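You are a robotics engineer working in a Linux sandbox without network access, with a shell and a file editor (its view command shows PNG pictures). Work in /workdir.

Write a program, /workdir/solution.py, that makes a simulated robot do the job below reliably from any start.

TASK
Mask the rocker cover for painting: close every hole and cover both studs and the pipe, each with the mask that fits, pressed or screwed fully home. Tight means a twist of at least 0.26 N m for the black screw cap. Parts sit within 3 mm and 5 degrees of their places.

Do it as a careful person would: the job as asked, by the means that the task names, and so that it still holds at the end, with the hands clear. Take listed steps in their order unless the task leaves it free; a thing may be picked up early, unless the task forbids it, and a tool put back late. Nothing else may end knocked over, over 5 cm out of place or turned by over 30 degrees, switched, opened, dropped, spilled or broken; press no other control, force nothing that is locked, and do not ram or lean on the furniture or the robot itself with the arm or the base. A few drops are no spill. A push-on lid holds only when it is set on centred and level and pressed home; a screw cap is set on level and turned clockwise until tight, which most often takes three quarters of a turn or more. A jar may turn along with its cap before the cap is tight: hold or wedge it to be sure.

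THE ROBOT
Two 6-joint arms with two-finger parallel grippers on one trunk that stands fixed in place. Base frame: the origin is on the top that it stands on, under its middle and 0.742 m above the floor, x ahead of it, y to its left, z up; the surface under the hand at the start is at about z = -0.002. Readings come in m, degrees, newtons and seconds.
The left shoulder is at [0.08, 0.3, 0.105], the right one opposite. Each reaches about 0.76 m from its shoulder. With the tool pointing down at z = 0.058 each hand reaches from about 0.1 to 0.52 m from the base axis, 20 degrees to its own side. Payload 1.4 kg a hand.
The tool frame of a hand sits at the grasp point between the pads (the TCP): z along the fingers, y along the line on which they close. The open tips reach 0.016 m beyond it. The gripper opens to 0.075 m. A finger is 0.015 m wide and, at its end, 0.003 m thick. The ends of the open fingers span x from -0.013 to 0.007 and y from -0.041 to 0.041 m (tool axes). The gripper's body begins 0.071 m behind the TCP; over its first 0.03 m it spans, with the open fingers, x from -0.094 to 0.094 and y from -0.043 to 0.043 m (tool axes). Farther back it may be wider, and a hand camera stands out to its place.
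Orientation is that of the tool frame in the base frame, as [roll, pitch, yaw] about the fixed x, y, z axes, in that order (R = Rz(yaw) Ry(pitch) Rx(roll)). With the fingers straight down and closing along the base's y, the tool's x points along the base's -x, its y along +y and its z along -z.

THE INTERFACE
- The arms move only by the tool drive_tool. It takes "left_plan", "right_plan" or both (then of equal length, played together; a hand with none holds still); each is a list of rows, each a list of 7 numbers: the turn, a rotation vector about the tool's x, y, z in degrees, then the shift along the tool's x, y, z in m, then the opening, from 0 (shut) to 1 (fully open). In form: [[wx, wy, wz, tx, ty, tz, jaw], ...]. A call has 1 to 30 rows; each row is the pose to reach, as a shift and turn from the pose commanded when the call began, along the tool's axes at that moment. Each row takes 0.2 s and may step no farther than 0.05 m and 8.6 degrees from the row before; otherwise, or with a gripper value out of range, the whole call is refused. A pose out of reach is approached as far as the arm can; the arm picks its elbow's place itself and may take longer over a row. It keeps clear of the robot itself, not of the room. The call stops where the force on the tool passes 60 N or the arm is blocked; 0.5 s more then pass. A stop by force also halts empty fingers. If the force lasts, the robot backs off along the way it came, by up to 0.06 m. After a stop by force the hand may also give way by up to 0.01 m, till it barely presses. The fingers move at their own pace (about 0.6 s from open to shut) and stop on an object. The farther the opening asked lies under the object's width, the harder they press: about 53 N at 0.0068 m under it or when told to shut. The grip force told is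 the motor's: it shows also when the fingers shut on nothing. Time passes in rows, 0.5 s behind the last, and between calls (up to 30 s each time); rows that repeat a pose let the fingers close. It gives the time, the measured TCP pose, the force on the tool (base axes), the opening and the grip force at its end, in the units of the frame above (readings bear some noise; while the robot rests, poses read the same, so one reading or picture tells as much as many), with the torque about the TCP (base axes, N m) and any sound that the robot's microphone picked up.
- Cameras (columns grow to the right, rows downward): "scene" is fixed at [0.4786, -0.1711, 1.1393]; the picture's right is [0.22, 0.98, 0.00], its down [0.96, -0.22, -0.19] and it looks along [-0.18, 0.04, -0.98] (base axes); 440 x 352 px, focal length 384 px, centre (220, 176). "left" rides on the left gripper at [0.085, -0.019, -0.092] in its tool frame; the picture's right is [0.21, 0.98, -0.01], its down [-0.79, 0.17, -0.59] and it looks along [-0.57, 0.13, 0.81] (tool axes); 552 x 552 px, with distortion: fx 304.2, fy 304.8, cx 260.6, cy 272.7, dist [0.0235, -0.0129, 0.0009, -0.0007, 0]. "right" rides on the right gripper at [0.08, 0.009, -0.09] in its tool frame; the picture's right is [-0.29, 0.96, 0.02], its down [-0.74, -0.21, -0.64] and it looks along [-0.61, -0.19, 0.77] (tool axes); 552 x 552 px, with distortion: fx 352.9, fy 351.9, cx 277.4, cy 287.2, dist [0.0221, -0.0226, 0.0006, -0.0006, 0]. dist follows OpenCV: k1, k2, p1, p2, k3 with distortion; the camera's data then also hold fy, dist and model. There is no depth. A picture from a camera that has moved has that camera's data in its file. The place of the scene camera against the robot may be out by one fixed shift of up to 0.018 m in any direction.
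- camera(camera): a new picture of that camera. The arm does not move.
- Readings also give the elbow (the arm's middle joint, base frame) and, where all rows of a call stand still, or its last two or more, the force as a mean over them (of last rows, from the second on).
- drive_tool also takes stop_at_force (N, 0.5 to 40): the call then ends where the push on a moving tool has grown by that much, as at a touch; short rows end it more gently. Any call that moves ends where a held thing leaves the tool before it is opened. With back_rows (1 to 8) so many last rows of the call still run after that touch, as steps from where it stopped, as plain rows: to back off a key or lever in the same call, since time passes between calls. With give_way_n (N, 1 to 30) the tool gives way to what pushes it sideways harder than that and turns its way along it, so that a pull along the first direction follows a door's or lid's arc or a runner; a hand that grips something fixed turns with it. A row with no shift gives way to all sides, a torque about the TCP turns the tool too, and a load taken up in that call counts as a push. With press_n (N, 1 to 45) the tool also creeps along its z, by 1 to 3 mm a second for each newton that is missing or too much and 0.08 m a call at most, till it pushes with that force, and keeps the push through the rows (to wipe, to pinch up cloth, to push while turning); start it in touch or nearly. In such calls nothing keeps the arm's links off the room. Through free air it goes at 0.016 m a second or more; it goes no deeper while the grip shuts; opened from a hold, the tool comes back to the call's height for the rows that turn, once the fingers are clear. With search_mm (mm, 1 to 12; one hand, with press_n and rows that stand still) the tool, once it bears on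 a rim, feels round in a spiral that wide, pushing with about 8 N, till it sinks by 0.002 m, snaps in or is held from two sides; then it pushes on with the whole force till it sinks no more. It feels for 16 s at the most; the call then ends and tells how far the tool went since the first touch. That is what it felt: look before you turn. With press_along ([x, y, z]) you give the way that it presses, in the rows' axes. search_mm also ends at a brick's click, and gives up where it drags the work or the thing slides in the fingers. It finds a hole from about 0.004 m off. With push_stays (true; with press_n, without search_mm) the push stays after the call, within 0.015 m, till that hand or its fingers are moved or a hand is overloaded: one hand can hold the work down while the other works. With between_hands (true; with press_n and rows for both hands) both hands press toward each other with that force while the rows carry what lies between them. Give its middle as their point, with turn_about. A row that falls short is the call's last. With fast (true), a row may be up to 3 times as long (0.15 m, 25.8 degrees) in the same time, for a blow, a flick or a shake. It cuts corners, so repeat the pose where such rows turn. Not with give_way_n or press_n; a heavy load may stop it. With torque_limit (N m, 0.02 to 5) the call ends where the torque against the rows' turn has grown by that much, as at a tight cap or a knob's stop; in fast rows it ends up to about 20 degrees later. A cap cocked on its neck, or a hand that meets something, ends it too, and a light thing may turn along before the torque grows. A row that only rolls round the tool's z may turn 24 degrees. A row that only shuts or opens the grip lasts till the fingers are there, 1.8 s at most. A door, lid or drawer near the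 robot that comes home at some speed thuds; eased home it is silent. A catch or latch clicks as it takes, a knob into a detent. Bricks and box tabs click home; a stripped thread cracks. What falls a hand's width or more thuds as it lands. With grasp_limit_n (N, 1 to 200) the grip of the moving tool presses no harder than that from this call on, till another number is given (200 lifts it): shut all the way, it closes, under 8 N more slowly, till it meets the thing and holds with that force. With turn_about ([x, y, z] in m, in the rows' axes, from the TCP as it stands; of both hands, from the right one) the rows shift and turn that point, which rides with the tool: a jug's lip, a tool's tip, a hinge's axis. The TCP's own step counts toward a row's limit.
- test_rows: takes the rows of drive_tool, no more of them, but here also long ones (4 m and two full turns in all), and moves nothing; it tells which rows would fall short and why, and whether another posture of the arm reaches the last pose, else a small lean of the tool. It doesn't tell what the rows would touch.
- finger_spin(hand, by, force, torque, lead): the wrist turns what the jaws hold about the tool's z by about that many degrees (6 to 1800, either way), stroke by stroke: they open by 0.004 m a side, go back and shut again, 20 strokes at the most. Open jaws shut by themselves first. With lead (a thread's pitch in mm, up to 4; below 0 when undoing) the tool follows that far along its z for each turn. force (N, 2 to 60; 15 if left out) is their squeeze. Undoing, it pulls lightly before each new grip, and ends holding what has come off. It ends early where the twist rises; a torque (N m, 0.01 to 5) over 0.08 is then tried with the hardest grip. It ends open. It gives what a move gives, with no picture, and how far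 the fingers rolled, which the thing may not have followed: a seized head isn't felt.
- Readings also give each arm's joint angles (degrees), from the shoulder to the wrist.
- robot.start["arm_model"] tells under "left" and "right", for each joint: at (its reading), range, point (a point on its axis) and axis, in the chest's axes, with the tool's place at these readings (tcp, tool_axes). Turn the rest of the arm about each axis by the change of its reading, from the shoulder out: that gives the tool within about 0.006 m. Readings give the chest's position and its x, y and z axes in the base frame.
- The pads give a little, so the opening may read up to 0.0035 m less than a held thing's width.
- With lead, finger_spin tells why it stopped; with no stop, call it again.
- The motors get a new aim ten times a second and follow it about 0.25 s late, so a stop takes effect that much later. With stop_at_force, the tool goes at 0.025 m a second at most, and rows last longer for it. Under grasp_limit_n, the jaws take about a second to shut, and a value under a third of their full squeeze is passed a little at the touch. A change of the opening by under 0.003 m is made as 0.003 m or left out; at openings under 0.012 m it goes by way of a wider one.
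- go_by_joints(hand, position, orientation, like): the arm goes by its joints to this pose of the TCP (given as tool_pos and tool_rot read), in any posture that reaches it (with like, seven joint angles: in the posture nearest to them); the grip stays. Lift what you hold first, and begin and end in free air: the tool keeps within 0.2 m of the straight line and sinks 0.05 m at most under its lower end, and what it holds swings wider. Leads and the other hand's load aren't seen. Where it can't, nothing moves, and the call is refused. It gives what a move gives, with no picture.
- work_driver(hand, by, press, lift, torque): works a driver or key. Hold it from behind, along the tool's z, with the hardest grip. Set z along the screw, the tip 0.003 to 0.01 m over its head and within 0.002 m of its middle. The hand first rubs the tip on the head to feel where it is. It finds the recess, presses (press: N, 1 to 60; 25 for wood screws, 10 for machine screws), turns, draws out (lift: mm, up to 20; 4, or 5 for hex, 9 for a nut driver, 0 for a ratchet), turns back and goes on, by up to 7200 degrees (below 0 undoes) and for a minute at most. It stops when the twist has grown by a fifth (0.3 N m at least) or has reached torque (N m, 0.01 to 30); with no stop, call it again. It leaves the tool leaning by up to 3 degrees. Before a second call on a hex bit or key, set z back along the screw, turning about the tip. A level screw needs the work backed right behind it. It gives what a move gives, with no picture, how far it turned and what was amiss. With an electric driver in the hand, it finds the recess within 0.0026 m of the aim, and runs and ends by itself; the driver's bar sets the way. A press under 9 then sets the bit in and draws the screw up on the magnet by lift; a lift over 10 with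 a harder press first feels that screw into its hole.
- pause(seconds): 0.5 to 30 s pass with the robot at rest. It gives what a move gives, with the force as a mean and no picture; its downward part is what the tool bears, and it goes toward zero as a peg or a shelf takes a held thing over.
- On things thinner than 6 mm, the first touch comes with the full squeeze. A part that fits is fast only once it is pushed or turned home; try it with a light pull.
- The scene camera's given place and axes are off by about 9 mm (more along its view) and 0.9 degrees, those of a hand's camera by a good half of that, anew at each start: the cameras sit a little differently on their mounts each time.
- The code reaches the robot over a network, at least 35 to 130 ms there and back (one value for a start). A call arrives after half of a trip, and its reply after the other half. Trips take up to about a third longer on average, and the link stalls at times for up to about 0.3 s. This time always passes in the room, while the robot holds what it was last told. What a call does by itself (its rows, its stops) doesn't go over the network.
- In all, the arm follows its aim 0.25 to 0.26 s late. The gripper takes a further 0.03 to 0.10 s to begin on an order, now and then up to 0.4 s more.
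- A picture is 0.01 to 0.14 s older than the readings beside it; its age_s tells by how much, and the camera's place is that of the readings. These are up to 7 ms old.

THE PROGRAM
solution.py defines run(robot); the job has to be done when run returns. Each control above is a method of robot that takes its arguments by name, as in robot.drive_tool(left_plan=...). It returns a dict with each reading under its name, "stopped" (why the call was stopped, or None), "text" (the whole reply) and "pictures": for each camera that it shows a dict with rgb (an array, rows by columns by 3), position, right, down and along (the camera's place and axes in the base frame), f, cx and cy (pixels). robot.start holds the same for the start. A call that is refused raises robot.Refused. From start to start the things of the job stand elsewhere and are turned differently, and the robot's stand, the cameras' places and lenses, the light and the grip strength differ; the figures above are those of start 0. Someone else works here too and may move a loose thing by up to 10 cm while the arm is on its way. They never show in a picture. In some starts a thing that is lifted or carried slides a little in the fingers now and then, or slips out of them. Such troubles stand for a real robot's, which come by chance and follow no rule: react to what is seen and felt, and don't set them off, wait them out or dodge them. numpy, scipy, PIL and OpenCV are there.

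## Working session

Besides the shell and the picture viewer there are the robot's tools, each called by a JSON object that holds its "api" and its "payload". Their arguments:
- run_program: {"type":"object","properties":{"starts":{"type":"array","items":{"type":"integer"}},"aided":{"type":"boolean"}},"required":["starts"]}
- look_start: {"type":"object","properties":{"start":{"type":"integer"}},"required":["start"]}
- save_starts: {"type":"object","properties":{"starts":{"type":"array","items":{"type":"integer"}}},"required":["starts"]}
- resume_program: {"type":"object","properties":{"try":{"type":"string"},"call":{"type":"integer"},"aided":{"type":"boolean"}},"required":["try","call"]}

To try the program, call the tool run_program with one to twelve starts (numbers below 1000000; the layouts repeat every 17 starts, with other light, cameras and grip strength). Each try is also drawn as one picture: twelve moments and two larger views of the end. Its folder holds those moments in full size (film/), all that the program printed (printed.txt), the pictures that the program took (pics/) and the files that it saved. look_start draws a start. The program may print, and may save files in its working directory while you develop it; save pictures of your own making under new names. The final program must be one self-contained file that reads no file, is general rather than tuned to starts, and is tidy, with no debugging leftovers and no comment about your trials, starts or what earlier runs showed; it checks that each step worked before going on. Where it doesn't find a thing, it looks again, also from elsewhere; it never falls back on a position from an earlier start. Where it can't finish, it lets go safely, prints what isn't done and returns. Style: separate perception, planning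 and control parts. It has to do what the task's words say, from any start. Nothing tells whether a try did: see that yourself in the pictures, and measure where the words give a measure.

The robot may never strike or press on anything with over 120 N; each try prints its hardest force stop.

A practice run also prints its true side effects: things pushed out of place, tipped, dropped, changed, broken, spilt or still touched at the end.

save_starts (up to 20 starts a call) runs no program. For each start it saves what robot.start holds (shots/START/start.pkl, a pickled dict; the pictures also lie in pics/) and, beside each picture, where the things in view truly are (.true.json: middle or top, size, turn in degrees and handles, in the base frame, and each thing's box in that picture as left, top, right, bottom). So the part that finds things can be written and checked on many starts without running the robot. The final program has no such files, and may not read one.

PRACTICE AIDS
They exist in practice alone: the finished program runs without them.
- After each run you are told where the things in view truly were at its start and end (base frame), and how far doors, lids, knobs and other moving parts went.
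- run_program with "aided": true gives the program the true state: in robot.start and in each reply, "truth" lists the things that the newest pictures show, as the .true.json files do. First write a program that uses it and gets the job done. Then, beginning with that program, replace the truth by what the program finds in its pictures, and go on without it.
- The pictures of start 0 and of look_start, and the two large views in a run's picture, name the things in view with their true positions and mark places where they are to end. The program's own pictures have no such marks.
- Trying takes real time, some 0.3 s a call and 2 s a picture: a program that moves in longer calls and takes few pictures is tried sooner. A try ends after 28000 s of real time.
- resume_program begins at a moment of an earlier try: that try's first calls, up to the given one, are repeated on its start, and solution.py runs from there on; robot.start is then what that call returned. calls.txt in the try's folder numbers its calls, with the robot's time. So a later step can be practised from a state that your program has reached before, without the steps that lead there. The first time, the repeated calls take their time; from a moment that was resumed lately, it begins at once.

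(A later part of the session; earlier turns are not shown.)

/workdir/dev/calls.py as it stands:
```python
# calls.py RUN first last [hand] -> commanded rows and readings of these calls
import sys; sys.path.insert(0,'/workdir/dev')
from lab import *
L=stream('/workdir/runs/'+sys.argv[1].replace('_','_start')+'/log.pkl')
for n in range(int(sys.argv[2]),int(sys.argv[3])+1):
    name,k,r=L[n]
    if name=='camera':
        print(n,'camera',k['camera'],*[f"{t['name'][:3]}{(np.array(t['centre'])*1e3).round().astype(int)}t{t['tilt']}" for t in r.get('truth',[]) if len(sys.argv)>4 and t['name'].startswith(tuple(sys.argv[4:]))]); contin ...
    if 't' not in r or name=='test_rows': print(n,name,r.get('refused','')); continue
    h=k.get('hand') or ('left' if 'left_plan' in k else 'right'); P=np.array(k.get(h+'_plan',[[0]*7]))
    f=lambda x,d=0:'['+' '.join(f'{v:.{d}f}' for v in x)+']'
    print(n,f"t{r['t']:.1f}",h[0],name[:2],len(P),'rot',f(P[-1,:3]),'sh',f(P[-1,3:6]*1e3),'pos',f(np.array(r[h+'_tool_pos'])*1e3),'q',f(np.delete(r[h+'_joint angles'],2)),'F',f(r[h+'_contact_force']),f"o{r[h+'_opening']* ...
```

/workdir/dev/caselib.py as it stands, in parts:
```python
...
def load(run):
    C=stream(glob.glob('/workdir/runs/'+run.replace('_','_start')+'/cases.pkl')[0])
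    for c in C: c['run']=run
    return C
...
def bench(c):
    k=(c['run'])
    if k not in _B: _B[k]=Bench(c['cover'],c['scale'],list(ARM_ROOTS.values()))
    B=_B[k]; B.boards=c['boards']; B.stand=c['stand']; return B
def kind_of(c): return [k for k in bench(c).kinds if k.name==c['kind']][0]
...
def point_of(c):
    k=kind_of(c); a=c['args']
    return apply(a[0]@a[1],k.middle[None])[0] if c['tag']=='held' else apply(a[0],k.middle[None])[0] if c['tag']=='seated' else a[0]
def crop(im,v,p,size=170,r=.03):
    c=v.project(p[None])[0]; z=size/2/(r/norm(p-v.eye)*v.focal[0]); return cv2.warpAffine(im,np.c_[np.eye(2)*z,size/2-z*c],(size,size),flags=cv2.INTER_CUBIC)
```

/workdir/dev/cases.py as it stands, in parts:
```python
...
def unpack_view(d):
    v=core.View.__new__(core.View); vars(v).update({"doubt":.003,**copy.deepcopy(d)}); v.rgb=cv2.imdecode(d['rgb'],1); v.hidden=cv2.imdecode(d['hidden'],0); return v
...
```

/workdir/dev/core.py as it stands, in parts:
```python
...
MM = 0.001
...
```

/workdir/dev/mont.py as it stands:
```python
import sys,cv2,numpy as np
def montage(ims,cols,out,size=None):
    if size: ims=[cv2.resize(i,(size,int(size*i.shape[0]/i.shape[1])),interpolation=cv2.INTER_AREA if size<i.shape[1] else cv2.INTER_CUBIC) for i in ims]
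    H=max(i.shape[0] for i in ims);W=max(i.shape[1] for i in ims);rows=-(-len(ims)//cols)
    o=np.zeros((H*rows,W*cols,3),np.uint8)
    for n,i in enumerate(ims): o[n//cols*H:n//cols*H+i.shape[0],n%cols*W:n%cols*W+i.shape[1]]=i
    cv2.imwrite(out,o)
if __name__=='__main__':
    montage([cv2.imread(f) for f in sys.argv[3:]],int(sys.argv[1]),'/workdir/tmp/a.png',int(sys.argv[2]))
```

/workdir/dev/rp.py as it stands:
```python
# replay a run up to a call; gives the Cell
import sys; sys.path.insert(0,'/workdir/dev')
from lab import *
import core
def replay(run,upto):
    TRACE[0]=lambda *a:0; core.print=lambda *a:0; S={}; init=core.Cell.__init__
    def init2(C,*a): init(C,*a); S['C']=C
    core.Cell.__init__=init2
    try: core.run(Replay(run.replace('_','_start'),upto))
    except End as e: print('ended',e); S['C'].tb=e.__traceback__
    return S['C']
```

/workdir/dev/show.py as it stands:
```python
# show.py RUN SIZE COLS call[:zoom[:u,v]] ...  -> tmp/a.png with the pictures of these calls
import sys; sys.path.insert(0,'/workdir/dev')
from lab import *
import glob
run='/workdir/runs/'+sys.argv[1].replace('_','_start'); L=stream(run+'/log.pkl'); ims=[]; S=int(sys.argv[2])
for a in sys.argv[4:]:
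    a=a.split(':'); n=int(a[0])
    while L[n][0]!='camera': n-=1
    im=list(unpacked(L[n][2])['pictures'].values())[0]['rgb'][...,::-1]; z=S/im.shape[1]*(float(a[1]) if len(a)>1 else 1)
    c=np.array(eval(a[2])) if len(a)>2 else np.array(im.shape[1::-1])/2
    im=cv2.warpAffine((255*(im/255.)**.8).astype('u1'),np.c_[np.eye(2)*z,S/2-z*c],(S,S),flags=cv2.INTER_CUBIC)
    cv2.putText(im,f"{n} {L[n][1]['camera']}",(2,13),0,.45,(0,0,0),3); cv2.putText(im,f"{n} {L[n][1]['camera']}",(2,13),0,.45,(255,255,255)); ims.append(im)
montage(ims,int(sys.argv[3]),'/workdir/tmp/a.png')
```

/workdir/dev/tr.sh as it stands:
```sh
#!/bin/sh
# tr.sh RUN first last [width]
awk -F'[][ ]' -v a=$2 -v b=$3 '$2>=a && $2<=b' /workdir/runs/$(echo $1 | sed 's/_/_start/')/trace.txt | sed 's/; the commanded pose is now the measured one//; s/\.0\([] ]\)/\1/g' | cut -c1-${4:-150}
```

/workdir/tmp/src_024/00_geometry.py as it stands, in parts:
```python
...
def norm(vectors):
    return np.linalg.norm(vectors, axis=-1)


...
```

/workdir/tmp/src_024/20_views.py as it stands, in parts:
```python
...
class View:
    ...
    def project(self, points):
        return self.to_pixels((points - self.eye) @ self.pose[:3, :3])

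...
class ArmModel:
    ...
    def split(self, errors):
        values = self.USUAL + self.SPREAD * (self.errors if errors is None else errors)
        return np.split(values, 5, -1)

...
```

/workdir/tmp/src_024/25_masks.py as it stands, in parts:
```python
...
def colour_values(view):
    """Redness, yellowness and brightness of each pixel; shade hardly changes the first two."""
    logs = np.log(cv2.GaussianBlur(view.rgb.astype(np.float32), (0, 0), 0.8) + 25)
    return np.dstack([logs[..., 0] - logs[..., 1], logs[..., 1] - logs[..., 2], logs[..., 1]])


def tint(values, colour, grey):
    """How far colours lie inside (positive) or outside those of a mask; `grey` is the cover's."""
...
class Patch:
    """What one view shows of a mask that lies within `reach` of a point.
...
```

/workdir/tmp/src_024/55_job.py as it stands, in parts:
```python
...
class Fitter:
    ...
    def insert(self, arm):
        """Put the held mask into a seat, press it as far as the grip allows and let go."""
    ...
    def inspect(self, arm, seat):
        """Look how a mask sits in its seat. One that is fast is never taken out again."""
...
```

View /workdir/tmp/a.png

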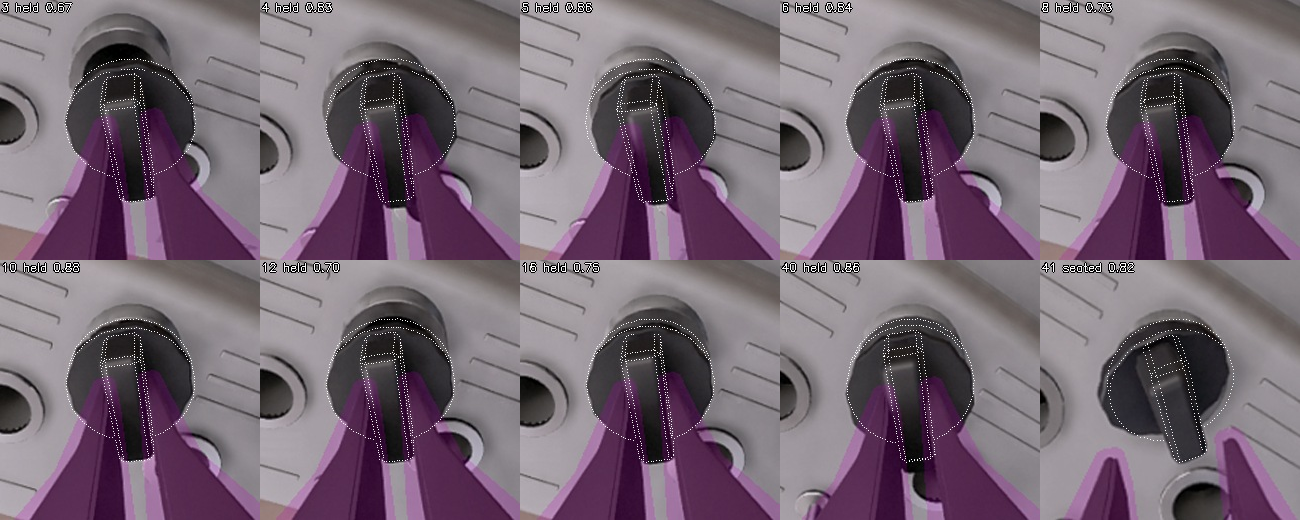

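```bash
cd /workdir && grep -n -i "black" runs/024_start4/trace.txt | tail -n +46 | cut -c1-170 | head -30; echo; grep -E "orange" runs/024_start8/trace.txt | cut -c1-170 | head -20; grep -E "VERD|PRINT" runs/024_start{0,1,4,7,8}/trace.txt | cut -c1-250
```

```text
240:[834 t1058] next black screw cap [56.4 187.6 32.0] 0.841 1
241:[837 t1061] examine #143 black [69.4 171.3 40.7] tilt 80 ov 0.34/0.54 20
242:[837 t1061] SETBACK black screw cap there is no such mask where it seemed to be ['pick', 'examine']
333:[1122 t1486] next black screw cap [770.0 -405.2 12.0] 1.19 1
334:[1125 t1490] examine #188 black [800.0 -448.5 18.4] tilt 97 ov 0.41/0.60 0
335:[1125 t1490] SETBACK black screw cap there is no such mask where it seemed to be ['pick', 'examine']
340:[1141 t1516] next black screw cap [539.9 473.5 12.0] 1.06 1
341:[1144 t1521] examine #189 black [572.8 485.7 25.1] tilt 106 ov 0.32/0.37 0
342:[1144 t1521] SETBACK black screw cap there is no such mask where it seemed to be ['pick', 'examine']
343:[1144 t1521] next black screw cap [681.9 546.4 12.0] 1.36 1
344:[1147 t1525] examine #190 black [689.1 558.5 19.6] tilt 148 ov 0.22/0.30 0
345:[1147 t1525] SETBACK black screw cap there is no such mask where it seemed to be ['pick', 'examine']
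348:[1153 t1532] next black screw cap [-89.2 -431.8 12.0] 1.07 1
349:[1156 t1535] examine #191 black [-51.4 -426.8 38.3] tilt 41 ov 0.50/0.51 20.6
350:[1156 t1535] SETBACK black screw cap there is no such mask where it seemed to be ['pick', 'examine']
353:[1162 t1544] next black screw cap [103.9 -215.6 18.5] 1.6 1
354:[1167 t1552] examine #192 black [99.9 -216.8 38.8] tilt 160 ov 0.56/0.66 20
355:[1167 t1552] SETBACK black screw cap there is no such mask where it seemed to be ['pick', 'examine']
384:[1197 t1566] next black screw cap [574.9 561.3 12.0] 2 1
385:[1201 t1573] examine #193 black [592.3 589.3 18.6] tilt 7 ov 0.22/0.11 0
386:[1201 t1573] SETBACK black screw cap there is no such mask where it seemed to be ['pick', 'examine']
387:[1201 t1573] next black screw cap [14.6 -7.5 12.0] 2.04 1
388:[1205 t1582] examine #194 black [29.2 -13.3 16.0] tilt 7 ov 0.39/0.57 0
389:[1205 t1582] SETBACK black screw cap there is no such mask where it seemed to be ['pick', 'examine']
392:[1211 t1589] next black screw cap [768.5 493.2 12.0] 0.619 1
393:[1214 t1593] examine #195 black [771.6 479.7 16.2] tilt 162 ov 0.21/0.21 0
394:[1214 t1593] SETBACK black screw cap there is no such mask where it seemed to be ['pick', 'examine']
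395:[1214 t1593] next black screw cap [72.6 413.8 12.0] 2.14 1
396:[1218 t1600] examine #196 black [107.8 365.4 39.1] tilt 29 ov 0.83/0.98 20.6
397:[1218 t1600] SETBACK black screw cap there is no such mask where it seemed to be ['pick', 'examine']

[226 t312] next orange sensor mask [94.0 51.0 12.0] 0.0176 1
[229 t317] SETBACK orange sensor mask there is no such mask where it seemed to be ['pick', 'examine']
[344 t470] next orange sensor mask [89.7 52.5 13.0] 0.0587 2
[349 t478] SETBACK orange sensor mask there is no such mask where it seemed to be ['pick', 'examine']
[947 t1310] next orange sensor mask [90.5 52.6 14.6] 0.0887 3
[951 t1317] SETBACK orange sensor mask there is no such mask where it seemed to be ['pick', 'examine']
[1086 t1502] next orange sensor mask [86.5 52.2 11.5] 0.357 4
[1089 t1506] SETBACK orange sensor mask there is no such mask where it seemed to be ['pick', 'examine']
[1181 t1614] PRINT Not done: the orange sensor mask at x = 0.26, y = -0.17 is not fitted.
runs/024_start0/trace.txt:[1169 t1520] PRINT The left arm keeps its aim: it found no way there; nothing moved
runs/024_start0/trace.txt:[1224 t1587] PRINT Not done: the red pipe cap at x = 0.29, y = -0.01 is not fitted.
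runs/024_start0/trace.txt:[1231 t1593] VERDICT 1 t=1587 bla-0.1 blu-0.1 blu-0.1 blu-0.1 blu-0.1 ora+0.2 red-!? gre+1.2 gre+1.2 yel+0.1 yel+0.1 yel+0.1 yel+1.1
runs/024_start1/trace.txt:[1819 t2224] VERDICT 5 t=2218 bla+0.0 blu+0.2 blu-!? blu+0.2 blu+0.2 ora-0.7 red-1.0 gre-!? gre-0.2 yel-!? yel-!? yel+0.1 yel-!?
runs/024_start4/trace.txt:[1394 t1821] PRINT Not done: the black screw cap at x = 0.33, y = -0.26 is not fitted.
runs/024_start4/trace.txt:[1401 t1827] VERDICT 1 t=1821 bla-!? blu+0.2 blu+0.2 blu+0.2 blu+0.2 ora+0.4 red-1.0 gre+0.8 gre+0.8 yel+0.1 yel+0.1 yel+0.1 yel+0.1
runs/024_start7/trace.txt:[1451 t2206] VERDICT 7 t=2201 bla-0.4 blu-0.0 blu-0.0 blu-0.0 blu-0.0 ora-!? red-!? gre+0.8 gre-!? yel-!? yel-!? yel-!? yel-!?
runs/024_start8/trace.txt:[1181 t1614] PRINT Not done: the orange sensor mask at x = 0.26, y = -0.17 is not fitted.
runs/024_start8/trace.txt:[1188 t1620] VERDICT 2 t=1614 bla-0.5 blu-0.1 blu-0.1 blu-0.1 blu-0.1 ora-!? red-1.6 gre+0.3 gre+0.3 yel-0.2 yel-0.2 yel-0.2 yel-!
```

```bash
cd /workdir && python3 dev/show.py 024_8 400 4 229 349 951 1089; python3 dev/calls.py 024_8 228 229 orange; python3 dev/calls.py 024_4 272 278 black
```

```text
228 t316.6 l dr 15 rot [36 33 71] sh [334 -250 -43] pos [143 61 104] q [68 -2 110 64 88 11] F [1 1 0] o74.8  
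229 camera left ora[102  46  13]t19
272 t305.2 r dr 2 rot [2 -2 0] sh [2 -1 -15] pos [324 -238 89] q [18 17 95 77 90 -28] F [0 1 3] o10.4  
273 t307.0 r dr 5 rot [0 -0 0] sh [-0 0 -0] pos [324 -238 89] q [18 17 95 77 90 -28] F [0 1 -0] o24.5  
274 t308.8 r dr 6 rot [1 -1 0] sh [7 3 -45] pos [323 -238 124] q [18 16 88 85 90 -28] F [-0 -0 -2] o24.5  
275 camera right bla[ 322 -241   68]t30
276 test_rows 
277 t312.6 r dr 13 rot [1 -11 76] sh [316 -181 86] pos [225 -596 85] q [-58 19 90 66 89 -27] F [-1 -1 1] o75.0  
278 camera right bla[ 322 -241   68]t30
```

View /workdir/tmp/a.png

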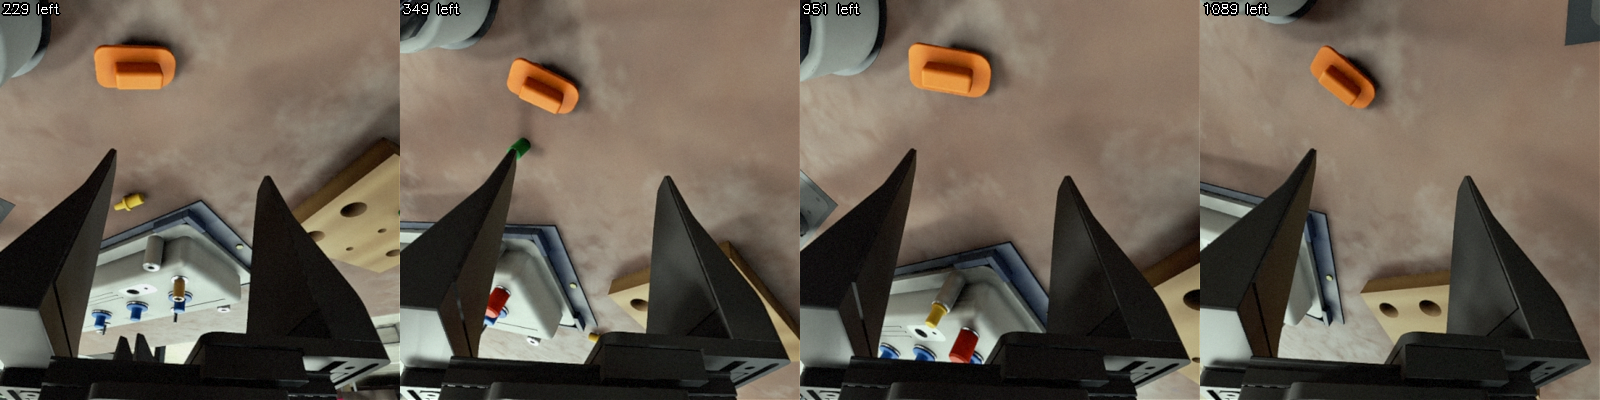

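```bash
cd /workdir && cat > tmp/x.py <<'E'
import sys; sys.path.insert(0,'/workdir/dev')
from rp import *
P=[]; init=core.Patch.__init__
def i2(s,*a): init(s,*a); P[:]=[(s,a)]
core.Patch.__init__=i2
C=replay('024_8',229)
p,a=P[0]; v=p.view; print(a[1].name,a[2:],len(p.pixels),v.project(a[2]))
vals=colour_values(v); s=tint(vals,'warm',v.grey)
print(vals[80,170],vals[150,170],v.grey)
pickle.dump(a,open('tmp/p8.pkl','wb'))
cv2.imwrite('tmp/a.png',np.hstack([v.hidden*255,p.likeness*255,np.clip(128+200*s,0,255)]).astype('u1'))
E
python3 tmp/x.py
```

```text
ended (230, 'test_rows')
orange sensor mask (array([0.09, 0.05, 0.01]), np.float64(0.017725380571929787)) 846 [198.85  85.18]
[0.73 0.85 4.36] [0.15 0.15 4.88] [-0.08  0.07  9.  ]
```

View /workdir/tmp/a.png

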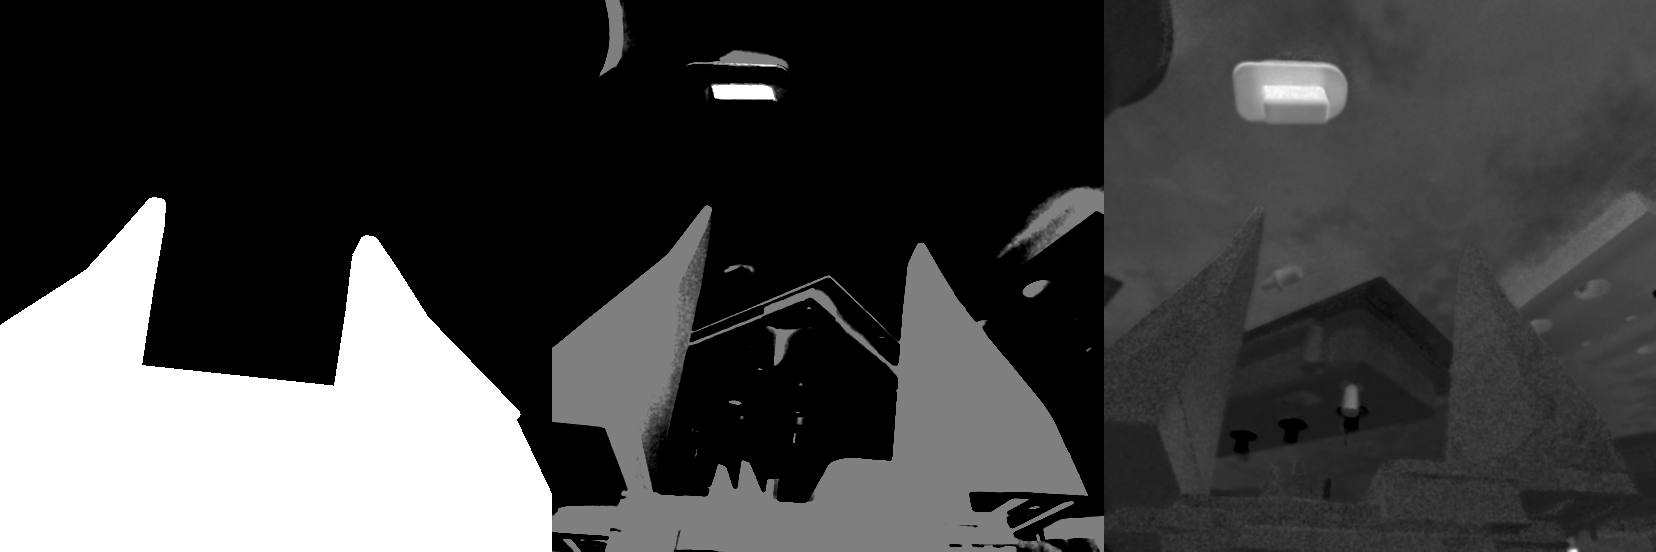

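```bash
cd /workdir && cat > tmp/x.py <<'E'
import sys; sys.path.insert(0,'/workdir/dev')
from lab import *
view,kind,point,reach=pickle.load(open('tmp/p8.pkl','rb'))
vals=colour_values(view)
for y in (70,80,92,105,117): print(y,view.rgb[y,190],vals[y,190],view.rgb[y,145],vals[y,145])
ps=norm(point-view.eye)/view.focal[0]; print(kind.area/ps**2,(tint(vals,'warm',view.grey)[50:130,120:260]>0).sum())
E
python3 tmp/x.py; cat dev/refit.py dev/caselib.py dev/cases.py; ls runs | tr '\n' ' '; ls runs/*/cases.pkl | wc -l; df -h /workdir | tail -1
```

```text
70 [175  77  23] [0.66 0.76 4.63] [218 126  50] [0.48 0.69 5.01]
80 [122  46   3] [0.73 0.9  4.25] [216 124  50] [0.48 0.69 5.  ]
92 [78 14  0] [0.96 0.45 3.68] [212 121  51] [0.48 0.64 4.99]
105 [213 122  44] [0.48 0.74 4.99] [222 133  58] [0.44 0.65 5.06]
117 [224 144  62] [0.39 0.67 5.12] [221 134  60] [0.42 0.62 5.07]
4283.575962485109 5163
# refit.py RUN TAG[,TAG] [n ...] [-v] : fits again offline, prints errors against the truth; pictures of the listed ones
import sys; sys.path.insert(0,'/workdir/dev')
from caselib import *
args=[a for a in sys.argv[1:] if a[0]!='-']; only=list(map(int,args[2:])); last={}; ims=[]; E={}
if '-v' in sys.argv: VERBOSE.append(1)
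def tr(tag,*a):
    if isinstance(a[0],Kind): last['a']=a
    else: print('   ',tag,*[x.ravel() if isinstance(x,np.ndarray) else x for x in a])
TRACE[0]=tr; t0=time.time()
for run in args[0].split(','):
  C=load(run); m=None
  for i,c in enumerate(C):
    needed=c['tag']=='examine' and i+1<len(C) and C[i+1]['n'] in only and C[i+1]['tag']=='examine' and C[i+1]['args'][3]
    if c['tag'] not in args[1] or (only and c['n'] not in only and not needed): continue
    v=cases.unpack_view(c['view']); k=kind_of(c); a=c['args']; last.clear()
    if c['tag']=='held':
        pushed=len(a)>3 and (a[3] is True or np.ndim(a[3]) and a[3][2]>3*MM); held=a[1]
        fit_held(k,v,a[0],held,a[2],bool(pushed))
    elif c['tag']=='seated': fit_seated(k,v,*a)
    else:
        B=bench(c); m=Mask(k,a[0],a[1],a[2],0,patches=m.patches if m and a[3] else []); B.masks=[m]; B.refit(m,v)
    if not last: print(c['n'],'nothing'); continue
    k,shape,f,P=last['a'][:4]; p=apply(f.pose,k.middle[None])[0]; t,tilt=truth_of(c,p); mine=np.arccos(f.pose[2,2])/DEG; e=(p-t)/MM
    E.setdefault((c['tag'],k.name),[]).append([*e,mine-tilt,f.overlap,f.merit])
    if only or abs(mine-tilt)>6 or f.overlap<.8 or abs(e[2])>4: print(run,c['n'],c['tag'],k.name.split()[0],f'tilt {mine:.0f}/{tilt} ov {f.overlap:.2f}/{f.merit:.2f}',e.round(1))
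    if c['n'] in only: ims.append(overlay(v,shape,f.pose,220,f"{c['n']} {f.overlap:.2f}/{f.merit:.2f}",zoom=.6,patch=P[-1] if '-p' in sys.argv else None))
if not only:
    for k,e in E.items(): print(*k,len(e),'median',np.nanmedian(e,0).round(2),'mad',(1.5*np.nanmedian(abs(e-np.nanmedian(e,0)),0))[:4].round(1))
print('cpu',round(time.time()-t0))
if ims: ims+=[ims[0]*0]*(-len(ims)%6 if len(ims)>6 else 0); cv2.imwrite('/workdir/tmp/a.png',np.vstack([np.hstack(ims[i:i+6]) for i in range(0,len(ims),6)]))
import sys; sys.path.insert(0,'/workdir/dev')
from lab import *
import core,cases,glob
def load(run):
    C=stream(glob.glob('/workdir/runs/'+run.replace('_','_start')+'/cases.pkl')[0])
    for c in C: c['run']=run
    return C
_B={}
def bench(c):
    k=(c['run'])
    if k not in _B: _B[k]=Bench(c['cover'],c['scale'],list(ARM_ROOTS.values()))
    B=_B[k]; B.boards=c['boards']; B.stand=c['stand']; return B
def kind_of(c): return [k for k in bench(c).kinds if k.name==c['kind']][0]
def truth_of(c,near):
    t0=[t for t in c['truth0'] if t['name']=='rocker cover'][0]; z0=min(t['foot_top_z'][0] for t in c['truth0'] if t['name']=='mask board')
    W=c['cover']@inverse(shift(*t0['centre'][:2],z0)@turn('z',t0['yaw']*DEG))
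    T=[(apply(W,np.array([t['centre']]))[0],t['tilt']) for t in c['truth'] if t['name']==c['kind']]
    return min(T,key=lambda t:norm(t[0]-near),default=(np.full(3,np.nan),np.nan))
def point_of(c):
    k=kind_of(c); a=c['args']
    return apply(a[0]@a[1],k.middle[None])[0] if c['tag']=='held' else apply(a[0],k.middle[None])[0] if c['tag']=='seated' else a[0]
def crop(im,v,p,size=170,r=.03):
    c=v.project(p[None])[0]; z=size/2/(r/norm(p-v.eye)*v.focal[0]); return cv2.warpAffine(im,np.c_[np.eye(2)*z,size/2-z*c],(size,size),flags=cv2.INTER_CUBIC)
# records the inputs of every fit, with the truth, for offline tests
import sys,pickle,copy; sys.path.insert(0,'/workdir/dev')
import numpy as np, cv2, core
def pack_view(v):
    d=dict(vars(v)); d['rgb']=cv2.imencode('.png',v.rgb)[1]; d['hidden']=cv2.imencode('.png',v.hidden)[1]; return copy.deepcopy(d)
def unpack_view(d):
    v=core.View.__new__(core.View); vars(v).update({"doubt":.003,**copy.deepcopy(d)}); v.rgb=cv2.imdecode(d['rgb'],1); v.hidden=cv2.imdecode(d['hidden'],0); return v
def record(R,T):
    S={}; F=open('cases.pkl','wb')
    init=core.Bench.__init__
    def init2(B,*a): init(B,*a); S['B']=B
    core.Bench.__init__=init2
    def add(tag,kind,view,**k):
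        B=S['B']; pickle.dump(dict(tag=tag,n=len(T.fits),call=len(R.log)-1,kind=kind.name,scale=B.scale,cover=B.cover,view=pack_view(view),truth=R.truth,truth0=list(R.fixed.values()),boards=copy.deepcopy(B.boards),stand=B.stand,**copy.deepcopy(k)),F); F.flush()
    fh,fs,rf=core.fit_held,core.fit_seated,core.Bench.refit
    def fit_held(kind,view,*a,**k): add('held',kind,view,args=a,kw=k); return fh(kind,view,*a,**k)
    def fit_seated(kind,view,*a): add('seated',kind,view,args=a); return fs(kind,view,*a)
    def refit(B,m,view): add('examine',m.kind,view,args=(m.point,m.floor,m.doubt,len(m.patches))); return rf(B,m,view)
    core.fit_held,core.fit_seated,core.Bench.refit=fit_held,fit_seated,refit
002_start2 003_start0 004_start0 005_start0 005_start2 005_start3 006_start2 006_start3 007_start3 008_start3 012_start2 012_start7 013_start2 014_start6 015_start6 016_start6 017_start6 018_start23 018_start6 019_start6 020_start0 020_start2 020_start3 020_start6 021_start17 021_start18 021_start19 021_start20 021_start21 021_start22 021_start24 021_start25 021_start40 022_start26 022_start27 022_start28 022_start29 022_start30 022_start31 022_start32 022_start33 022_start55 023_start11 023_start13 023_start16 023_start7 024_start0 024_start1 024_start2 024_start3 024_start4 024_start5 024_start6 024_start7 024_start8 025_start1 025_start19 025_start4 14
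/dev/vda        252G  7.6G   74G  10% /
```

```bash
cd /workdir && cat > dev/t_seg.py <<'E'
# compares the blobs of variants of Patch on recorded cases
import sys,inspect,textwrap; sys.path.insert(0,'/workdir/dev')
from caselib import *
src=inspect.getsource(core.Patch)
def variant(*subs):
    s=src
    for a,b in subs: assert a in s,a; s=s.replace(a,b)
    g=dict(vars(core)); exec(s,g); return g['Patch']
exec(open('/workdir/tmp/variants.py').read())
ims=[]
for f in sorted(glob.glob('/workdir/runs/*/cases.pkl'))[int(sys.argv[1])::2]:
    run=f.split('/')[3].replace('_start','_')
    for c in load(run):
        if not c['kind'].startswith(tuple(sys.argv[2].split(','))) or 'stand' not in c: continue
        v=cases.unpack_view(c['view']); k=kind_of(c); p=point_of(c); reach=6*MM
        if c['tag']=='examine': k=max((x for x in bench(c).kinds if x.colour==k.colour),key=lambda x:x.radius); reach=10*MM+c['args'][2]
        P=[V(v,k,p,reach) for V in VARIANTS]; a,b=P[0].blob,P[1].blob
        iou=((a&b).sum()+1)/((a|b).sum()+1)
        if iou<.88:
            im=v.rgb[...,::-1].copy()
            for x,col in zip(P,((255,255,255),(0,255,0))): cv2.drawContours(im,cv2.findContours(x.blob.astype('u1'),0,1)[0],-1,col,1)
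            im=crop(im,v,p,130,.04); cv2.putText(im,f"{run[2:]} {c['n']} {c['tag'][0]}",(1,10),0,.35,(255,255,0)); ims.append(im)
pickle.dump(ims,open(f'/workdir/tmp/seg{sys.argv[1]}.pkl','wb'))
E
cat > dev/seg.sh <<'E'
cd /workdir; python3 dev/t_seg.py 0 $1 & python3 dev/t_seg.py 1 $1; wait
python3 -c "
import pickle,cv2,numpy as np
I=sum((pickle.load(open(f'tmp/seg{i}.pkl','rb')) for i in (0,1)),[]); print(len(I)); I=I[::1+len(I)//61]; I+=[I[0]*0]*(-len(I)%10)
cv2.imwrite('tmp/a.png',np.vstack([np.hstack(I[i:i+10]) for i in range(0,len(I),10)]))"
E
cat > tmp/variants.py <<'E'
VARIANTS=[core.Patch,variant(("level = max(outer + 0.5 * contrast, 0.0)","level = max(outer + 0.35 * contrast, 0.0) if kind.colour!='warm' else max(outer + 0.3 * contrast, min(outer+.5*contrast,0), -0.1)"),
 ("level = outer + 0.4 * contrast","level = outer + min(0.4 * contrast, 0.6 * (np.median(strength[self.blob]) - outer))"))]
E
time sh dev/seg.sh orange,red
```

```text
8
real	0m15.663s
user	0m26.677s
sys	0m0.834s
```

View /workdir/tmp/a.png

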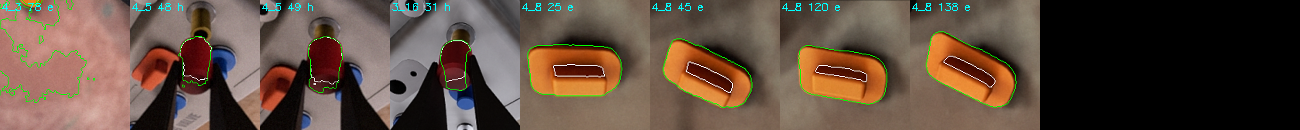

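```bash
cd /workdir && cat > tmp/variants.py <<'E'
VARIANTS=[core.Patch,variant(("level = max(outer + 0.5 * contrast, 0.0)","level = max(outer + 0.33 * contrast, -0.3*(outer+contrast))"),
 ("level = outer + 0.4 * contrast","level = outer + min(0.4 * contrast, 0.6 * (np.median(strength[self.blob]) - outer))"))]
E
time sh dev/seg.sh orange,red,blue,green,yellow,black
```

```text
42
real	1m39.998s
user	3m9.095s
sys	0m0.704s
```

View /workdir/tmp/a.png

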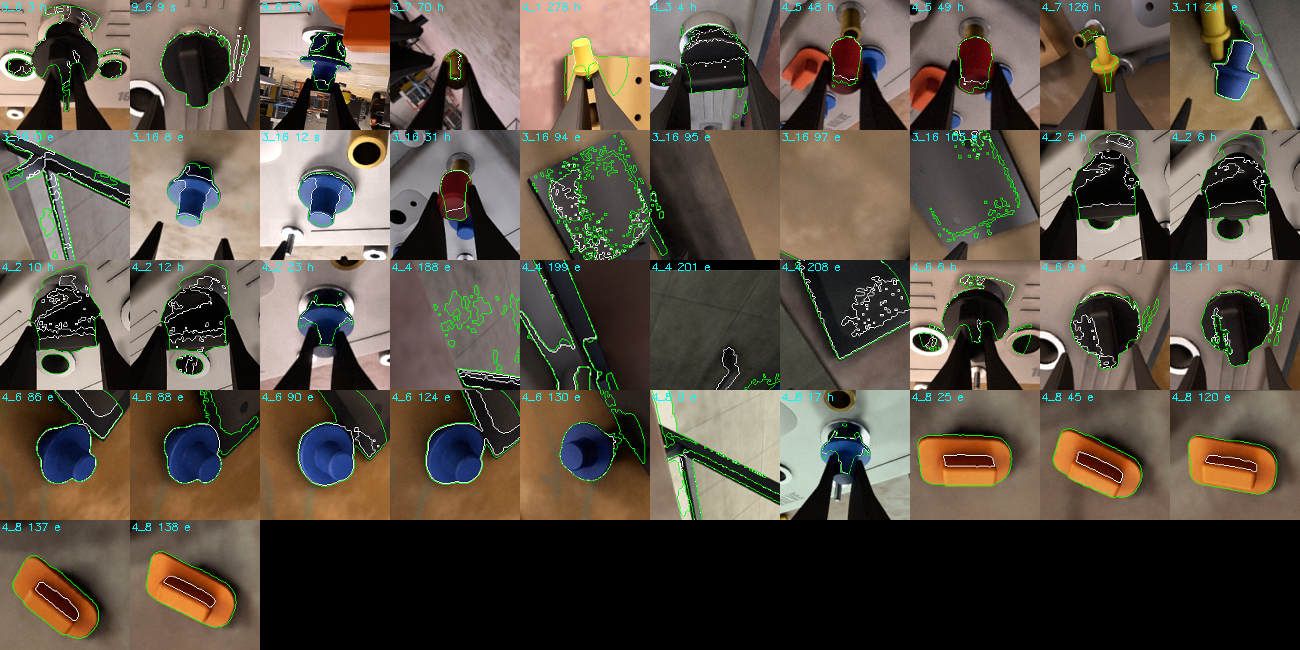

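```bash
cd /workdir && cat > tmp/variants.py <<'E'
VARIANTS=[core.Patch,variant(("level = max(outer + 0.5 * contrast, 0.0)","level = max(outer + (0.3 if kind.colour=='warm' else 0.45) * contrast, -0.3*(outer+contrast)*(kind.colour!='yellow'))"),
 ("        outer = np.median(strength[near])","            strength = np.maximum(strength, float(tint(np.zeros(3), kind.colour, view.grey)) - 0.15)\n        outer = np.median(strength[near])"),
 ("level = outer + 0.4 * contrast","level = outer + min(0.4 * contrast, 0.6 * (np.median(strength[self.blob]) - outer))"))]
E
time sh dev/seg.sh orange,red,blue,green,yellow
```

```text
24
real	1m35.669s
user	2m53.811s
sys	0m1.338s
```

View /workdir/tmp/a.png

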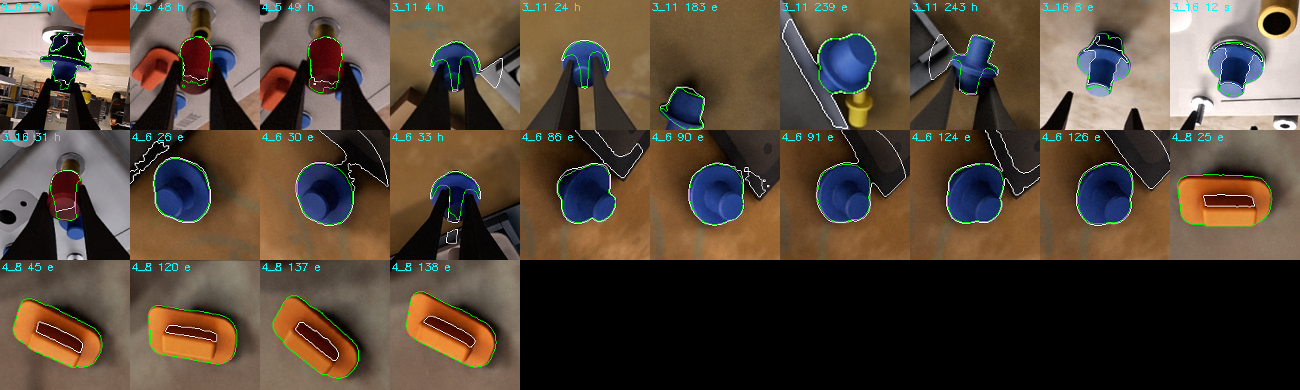

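```bash
cd /workdir && grep -E "orange|red " runs/024_start0/trace.txt | head -3 | cut -c1-100; sh dev/tr.sh 024_0 400 620 150 | grep -v "held\|entry\|press"; sh dev/tr.sh 024_8 745 790 150;  sh dev/tr.sh 024_8 951 1090 150 | grep -v "held" | head -50
```

```text
[392 t475] next orange sensor mask [268.5 306.3 12.0] 0.0889 1
[395 t478] examine #38 orange [251.3 304.6 16.3] tilt 32 ov 0.98/1.48 0
[398 t484] examine #39 orange [252.0 305.2 15.0] tilt 30 ov 0.99/1.59 0
[405 t496] grip [0 0.4 -0.3] 32.4 31 53
[412 t505] SETBACK orange sensor mask it can't be brought over a seat ['advance', 'insert', 'bring_over']
[419 t515] set down orange sensor mask [145.2 8.8 18]
[422 t520] next orange sensor mask [145.2 8.8 18] 0 1
[425 t522] examine #43 orange [143.5 18.5 15.6] tilt 29 ov 0.99/1.65 0
[425 t522] plan left 0.363 0 26.9 10 [-71 -18 147 13 -5 -40]
[429 t531] examine #44 orange [146.1 18.9 17.9] tilt 32 ov 0.96/1.47 0
[429 t531] plan left 2.93 0 46.4 20 [-71 -25 157 2 14 46]
[432 t537] examine #45 orange [142.9 19.7 18.5] tilt 41 ov 0.93/1.26 0
[432 t537] plan left 14.6 0 26.9 0 [-53 -10 145 13 27 -26]
[436 t548] examine #46 orange [143.7 17.6 15.8] tilt 30 ov 0.99/1.61 0
[436 t548] plan left 0.372 0 26.9 10 [-71 -18 148 13 -4 -40]
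[439 t551] examine #47 orange [147.3 16 15.5] tilt 29 ov 0.97/1.50 0
[439 t551] SETBACK orange sensor mask its pose stays unclear ['pick']
[439 t551] next orange sensor mask [147.3 16 15.5] 0 2
[442 t555] examine #48 orange [147.3 16.1 14.1] tilt 29 ov 0.96/1.42 0
[442 t555] plan left 2.2 0 46.4 20 [-72 -22 154 5 12 47]
[445 t561] examine #49 orange [141.8 17.7 16.2] tilt 30 ov 0.98/1.62 0
[445 t561] plan left 0.372 0 26.9 10 [-70 -18 148 13 -2 -39]
[448 t566] examine #50 orange [144.9 18.7 17.7] tilt 23 ov 0.94/1.29 0
[448 t566] plan left 1.76 0 46.4 20 [-73 -19 148 12 11 45]
[451 t572] examine #51 orange [144.1 19 15.9] tilt 31 ov 0.96/1.42 0
[451 t572] plan left 3.23 0 46.4 20 [-70 -24 156 4 17 47]
[454 t575] examine #52 orange [143.5 18.1 15.8] tilt 29 ov 0.98/1.63 0
[454 t575] SETBACK orange sensor mask its pose stays unclear ['pick']
[454 t575] next red pipe cap [350.9 208.8 35.7] 0.0221 1
[457 t580] examine #53 red [345.4 205.5 39] tilt 0 ov 0.97/1.59 23.7
[457 t580] plan left -1.03 0 36.7 10 [-19 7 112 50 -1 0]
[460 t586] examine #54 red [345.1 206.2 38.9] tilt 0 ov 0.96/1.61 23.7
[463 t593] grip [-1 -0.1 0.6] 22.7 18.6 1.3
[467 t596] next red pipe cap [344.9 234.5 35.7] 0 1
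[470 t598] examine #55 red [341.9 232.7 35.1] tilt 88 ov 0.98/1.46 23.7
[470 t598] plan left 2.19 0 36.7 50 [15 -7 148 26 34 -105]
[474 t606] examine #56 red [341.7 233 35.2] tilt 88 ov 0.98/1.46 23.7
[480 t616] grip [-0.9 0.2 0.2] 22.7 19.6 0.6
[482 t620] SETBACK red pipe cap the fingers did not close on it as planned ['pick', 'close_on']
[482 t620] next red pipe cap [341.7 233 35.2] 0 2
[485 t622] examine #57 red [342.1 230.2 35.8] tilt 88 ov 0.98/1.46 23.7
[485 t622] plan left 3.71 0 36.7 50 [17 3 137 41 37 -104]
[488 t625] examine #58 red [341.3 230.9 36.1] tilt 88 ov 0.98/1.47 23.7
[500 t641] grip [-2.1 -0.2 -0.1] 22.7 19.9 0.8
[508 t651] next red pipe cap [285 -13.3 67.2] 0 1
[513 t659] SETBACK red pipe cap there is no such mask where it seemed to be ['pick', 'examine']
[513 t659] next red pipe cap [90 -110.6 12] 0.151 1
[516 t662] examine #60 red [85.1 -113.5 12.7] tilt 88 ov 1.00/1.45 0
[516 t662] plan right 3.21 1 36.7 100 [80 -5 133 49 -13 -25]
[519 t666] examine #61 red [86.1 -113.4 12.8] tilt 88 ov 0.99/1.50 0
[523 t674] grip [0 -1.1 -0.6] 22.7 18.9 0.6
[525 t678] SETBACK red pipe cap the fingers did not close on it as planned ['pick', 'close_on']
[525 t678] next red pipe cap [86.1 -113.4 12.8] 0.151 2
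[528 t681] examine #62 red [83.9 -115.1 12.3] tilt 89 ov 0.99/1.43 0
[528 t681] plan right 4.14 1 36.7 100 [92 -13 139 43 2 -15]
[531 t686] examine #63 red [84.3 -114.7 12.9] tilt 89 ov 1.00/1.50 0
[534 t693] grip [-0 -0.2 -0.2] 22.7 19.9 0
[536 t696] SETBACK red pipe cap the fingers did not close on it as planned ['pick', 'close_on']
[536 t696] next green stud cap [387 -439.6 35.7] 0.00429 1
[540 t705] examine #64 green [380.9 -443.8 36.1] tilt 0 ov 0.95/1.51 23.7
[540 t705] plan right -0.378 0 28 10 [-23 17 101 51 0 -9]
[543 t710] examine #65 green [381.1 -444 36.1] tilt 0 ov 0.94/1.56 23.7
[546 t715] grip [-0.3 -0.8 0.1] 14 11.4 2.4
[575 t748] seated #73 green tilt 0 ov 0.93/1.34 [-0 -0.1 2]
[578 t750] seated #74 green tilt 1 ov 0.94/1.32 [-0.1 -0.3 2]
[592 t767] seated #75 green tilt 4 ov 0.97/1.38 [-0.4 -1.4 0.4]
[592 t767] next green stud cap [287.6 224.4 35.7] 0.0644 1
[595 t769] examine #76 green [285.2 218.7 36] tilt 0 ov 0.97/1.56 23.7
[595 t769] plan left -0.0473 0 28 20 [-20 -14 135 40 1 8]
[598 t773] examine #77 green [285.3 218.6 35.9] tilt 0 ov 0.95/1.57 23.7
[601 t778] grip [-0.7 -0.6 -0.9] 14 11.2 2.9
[610 t790] set down green stud cap [150.9 76.6 7.4]
[613 t794] next green stud cap [150.9 76.6 7.4] 0 1
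[616 t797] examine #79 green [152.6 79.3 12.3] tilt 0 ov 0.99/1.54 0
[616 t797] plan left -0.0309 0 28 20 [-66 -12 138 35 6 20]
[620 t804] examine #80 green [154 78.8 13.4] tilt 0 ov 0.97/1.57 0
[746] press 13/3.9 20/3.4 27/1.28 34/-0.98
[750 t1075] stopped stopped in row 2 (right hand): the force on the tool passed its limit at 60 N (the readings are from after the stop) []
[756 t1081] seated #101 yellow tilt 1 ov 0.97/1.31 [0.3 -0 -0]
[756 t1081] next yellow bung [195.6 -603.2 33.1] 0.0344 1
[759 t1084] examine #102 yellow [186.5 -601.1 26.9] tilt 26 ov 0.98/1.28 21.1
[759 t1084] plan right 2.26 0 25.5 20 [-63 30 83 68 2 -1]
[762 t1089] examine #103 yellow [188 -601.8 26.2] tilt 29 ov 0.99/1.31 21.1
[767 t1097] grip [-0.5 0.7 2.1] 11.5 0 40
[769 t1101] SETBACK yellow bung the fingers did not close on it as planned ['pick', 'close_on']
[769 t1101] next yellow bung [188 -601.8 26.2] 0.0344 2
[772 t1104] examine #104 yellow [200.3 -601.6 32.8] tilt 31 ov 0.93/1.37 21.1
[772 t1104] plan right 2.65 0 25.5 20 [-54 35 76 76 23 31]
[775 t1107] examine #105 yellow [193.7 -601.8 25.1] tilt 37 ov 0.95/1.37 21.1
[775 t1107] plan right 4.19 0 25.5 40 [-58 22 94 56 12 4]
[778 t1110] examine #106 yellow [188 -601.8 24.6] tilt 36 ov 0.96/1.36 21.1
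[784 t1120] grip [-0.3 -0.1 0.1] 11.5 0 39.7
[786 t1124] SETBACK yellow bung the fingers did not close on it as planned ['pick', 'close_on']
[786 t1124] next black screw cap [190.5 -722 12] 0.351 1
[789 t1126] examine #107 black [190 -719.7 12.8] tilt 3 ov 0.93/1.58 0
[789 t1126] plan right 0.0677 0 24.5 10 [-69 44 60 65 -2 -20]
[951 t1317] examine #120 red [86.5 52.2 11.5] tilt 84 ov 0.34/0.32 0
[951 t1317] SETBACK orange sensor mask there is no such mask where it seemed to be ['pick', 'examine']
[951 t1317] next green stud cap [315.4 -582.4 30.7] 0.0329 3
[954 t1321] examine #121 green [316.3 -581.2 31.4] tilt 0 ov 0.96/1.58 21.1
[954 t1321] plan right 0.855 0 26.5 0 [-39 28 86 62 1 -73]
[957 t1326] examine #122 green [317.8 -582.8 29.9] tilt 0 ov 0.97/1.58 21.1
[962 t1334] grip [0.1 -0.6 -0.4] 12.5 10.1 4.5
[975 t1348] entry [0 0] [0.6 0.2 -13.6] 0 true 0.068 2
[976] press 4/0.27 4/0.55
[983 t1359] seated #127 green tilt 4 ov 0.99/1.31 [-0.5 -1.2 1.6]
[986 t1361] seated #128 green tilt 3 ov 1.00/1.33 [-0.4 -0.7 2.2]
[993] press 13/-0.74 20/-1.6 27/-4.8/snap
[999 t1376] seated #129 green tilt 5 ov 0.99/1.39 [-0.3 -1.4 0.4]
[999 t1376] search 80
[1006 t1389] next yellow bung [188 -601.8 24.6] 0.0344 3
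[1009 t1392] examine #130 yellow [183.7 -600 35.8] tilt 8 ov 0.92/1.35 21.1
[1009 t1392] plan right 1.64 0 25.5 0 [-53 13 105 55 9 -69]
[1012 t1396] examine #131 yellow [188.5 -610.6 18.9] tilt 38 ov 0.97/1.38 21.1
[1012 t1396] plan right 6.08 0 25.5 50 [-65 17 101 48 -6 -24]
[1015 t1400] examine #132 yellow [186.5 -607.6 21.6] tilt 41 ov 0.96/1.36 21.1
[1025 t1414] grip [-0.8 0.6 -0.2] 11.5 9.8 52
[1041 t1432] entry [0 0] [1.2 0.3 -5.4] 8.3 true 0.063 2
[1042] press 6/8 12/3.8 20/0.65 27/-3.4 34/-11.6/snap
[1051 t1450] seated #136 yellow tilt 0 ov 0.95/1.32 [0 0 -0.4]
[1051 t1450] search 80
[1055 t1457] search 20
[1060 t1463] search 130
[1065 t1471] search [0.2 -0.2 0]
[1068 t1476] search [0.2 -0.4 0]
[1071 t1479] search [0.5 -0.2 0]
[1074 t1482] search [0.1 -0.2 0]
[1078 t1491] search [0.5 -0.4 0]
[1081 t1494] search [0.2 0 0]
[1086 t1502] next orange sensor mask [86.5 52.2 11.5] 0.357 4
[1089 t1506] examine #137 red [90.8 50.2 12.5] tilt 72 ov 0.54/0.80 0
[1089 t1506] SETBACK orange sensor mask there is no such mask where it seemed to be ['pick', 'examine']
[1089 t1506] search [0.1 -0.4 0]
```

```bash
cd /workdir && python3 dev/refit.py 024_8 examine 102 103 104 105 106 130 131 132 -v | cut -c1-200;  python3 dev/calls.py 024_8 1051 1051 yellow; python3 dev/calls.py 024_8 1182 1188 yellow | grep camera
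```

```text
    merits [115   1 114 112 105 172 107  71 112 111 106 111 115 112 106 173 107  71]
    merits [117  26 116  24 117  24 115  24]
024_8 102 examine yellow tilt 26/41 ov 0.98/1.28 [0.6 5.  9.9]
    merits [111  11 107 112 103  69  96 176 119   2 104 112 105 112  97 175 100  68]
    merits [120  29 120  29 120  30 119  29]
024_8 103 examine yellow tilt 29/41 ov 0.99/1.31 [2.1 4.3 9.2]
    merits [ 92  14 126  30 126 118 103  48 117 142  93 142 127  30 116 141 112  60]
    merits [123  32 124  31  92  51 124  31]
024_8 104 examine yellow tilt 31/40 ov 0.93/1.37 [15.5  7.5 14.8]
    merits [118  28 126  35 106 143 110 110  97  64 117  28 109 109  99 140  67  86]
    merits [109  26 127  37 126  38 126  38]
024_8 105 examine yellow tilt 37/40 ov 0.95/1.37 [8.9 7.3 7.1]
    merits [ 86  11 119  21  86 161  96  98  96  98  95  73  97  98 102 159 100  77]
    merits [125  36 125  35 126  36 126  36]
024_8 106 examine yellow tilt 36/40 ov 0.96/1.36 [3.2 7.3 6.6]
    merits [124   7 115 113 111  65 103 176 124   7 112 168 111 113 112 170 111  65]
    merits [122  33 121  30 122  33 121  32]
024_8 130 examine yellow tilt 8/42 ov 0.92/1.35 [-2.1 10.1 18.8]
    merits [ 90  14  87 170  86 111  76 121  97  61  92  14  93 164  84 116 109  15]
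    merits [126  37 127  37 128  37 127  37]
024_8 131 examine yellow tilt 38/42 ov 0.97/1.38 [ 2.7 -0.5  1.9]
    merits [109  11  93 107 100  64  91 108  88 163  89 163  98 108  88 164 101  65]
    merits [119  28 120  31 120  28 126  40]
024_8 132 examine yellow tilt 41/42 ov 0.96/1.36 [0.7 2.5 4.6]
cpu 4
1051 camera right yel[ 240 -105   53]t0 yel[ 393 -129   53]t1
1182 camera scene
1185 camera right yel[ 350 -394   53]t0 yel[ 197 -370   53]t0
1188 camera right yel[ 350 -394   53]t0 yel[ 393 -129   53]t1
```

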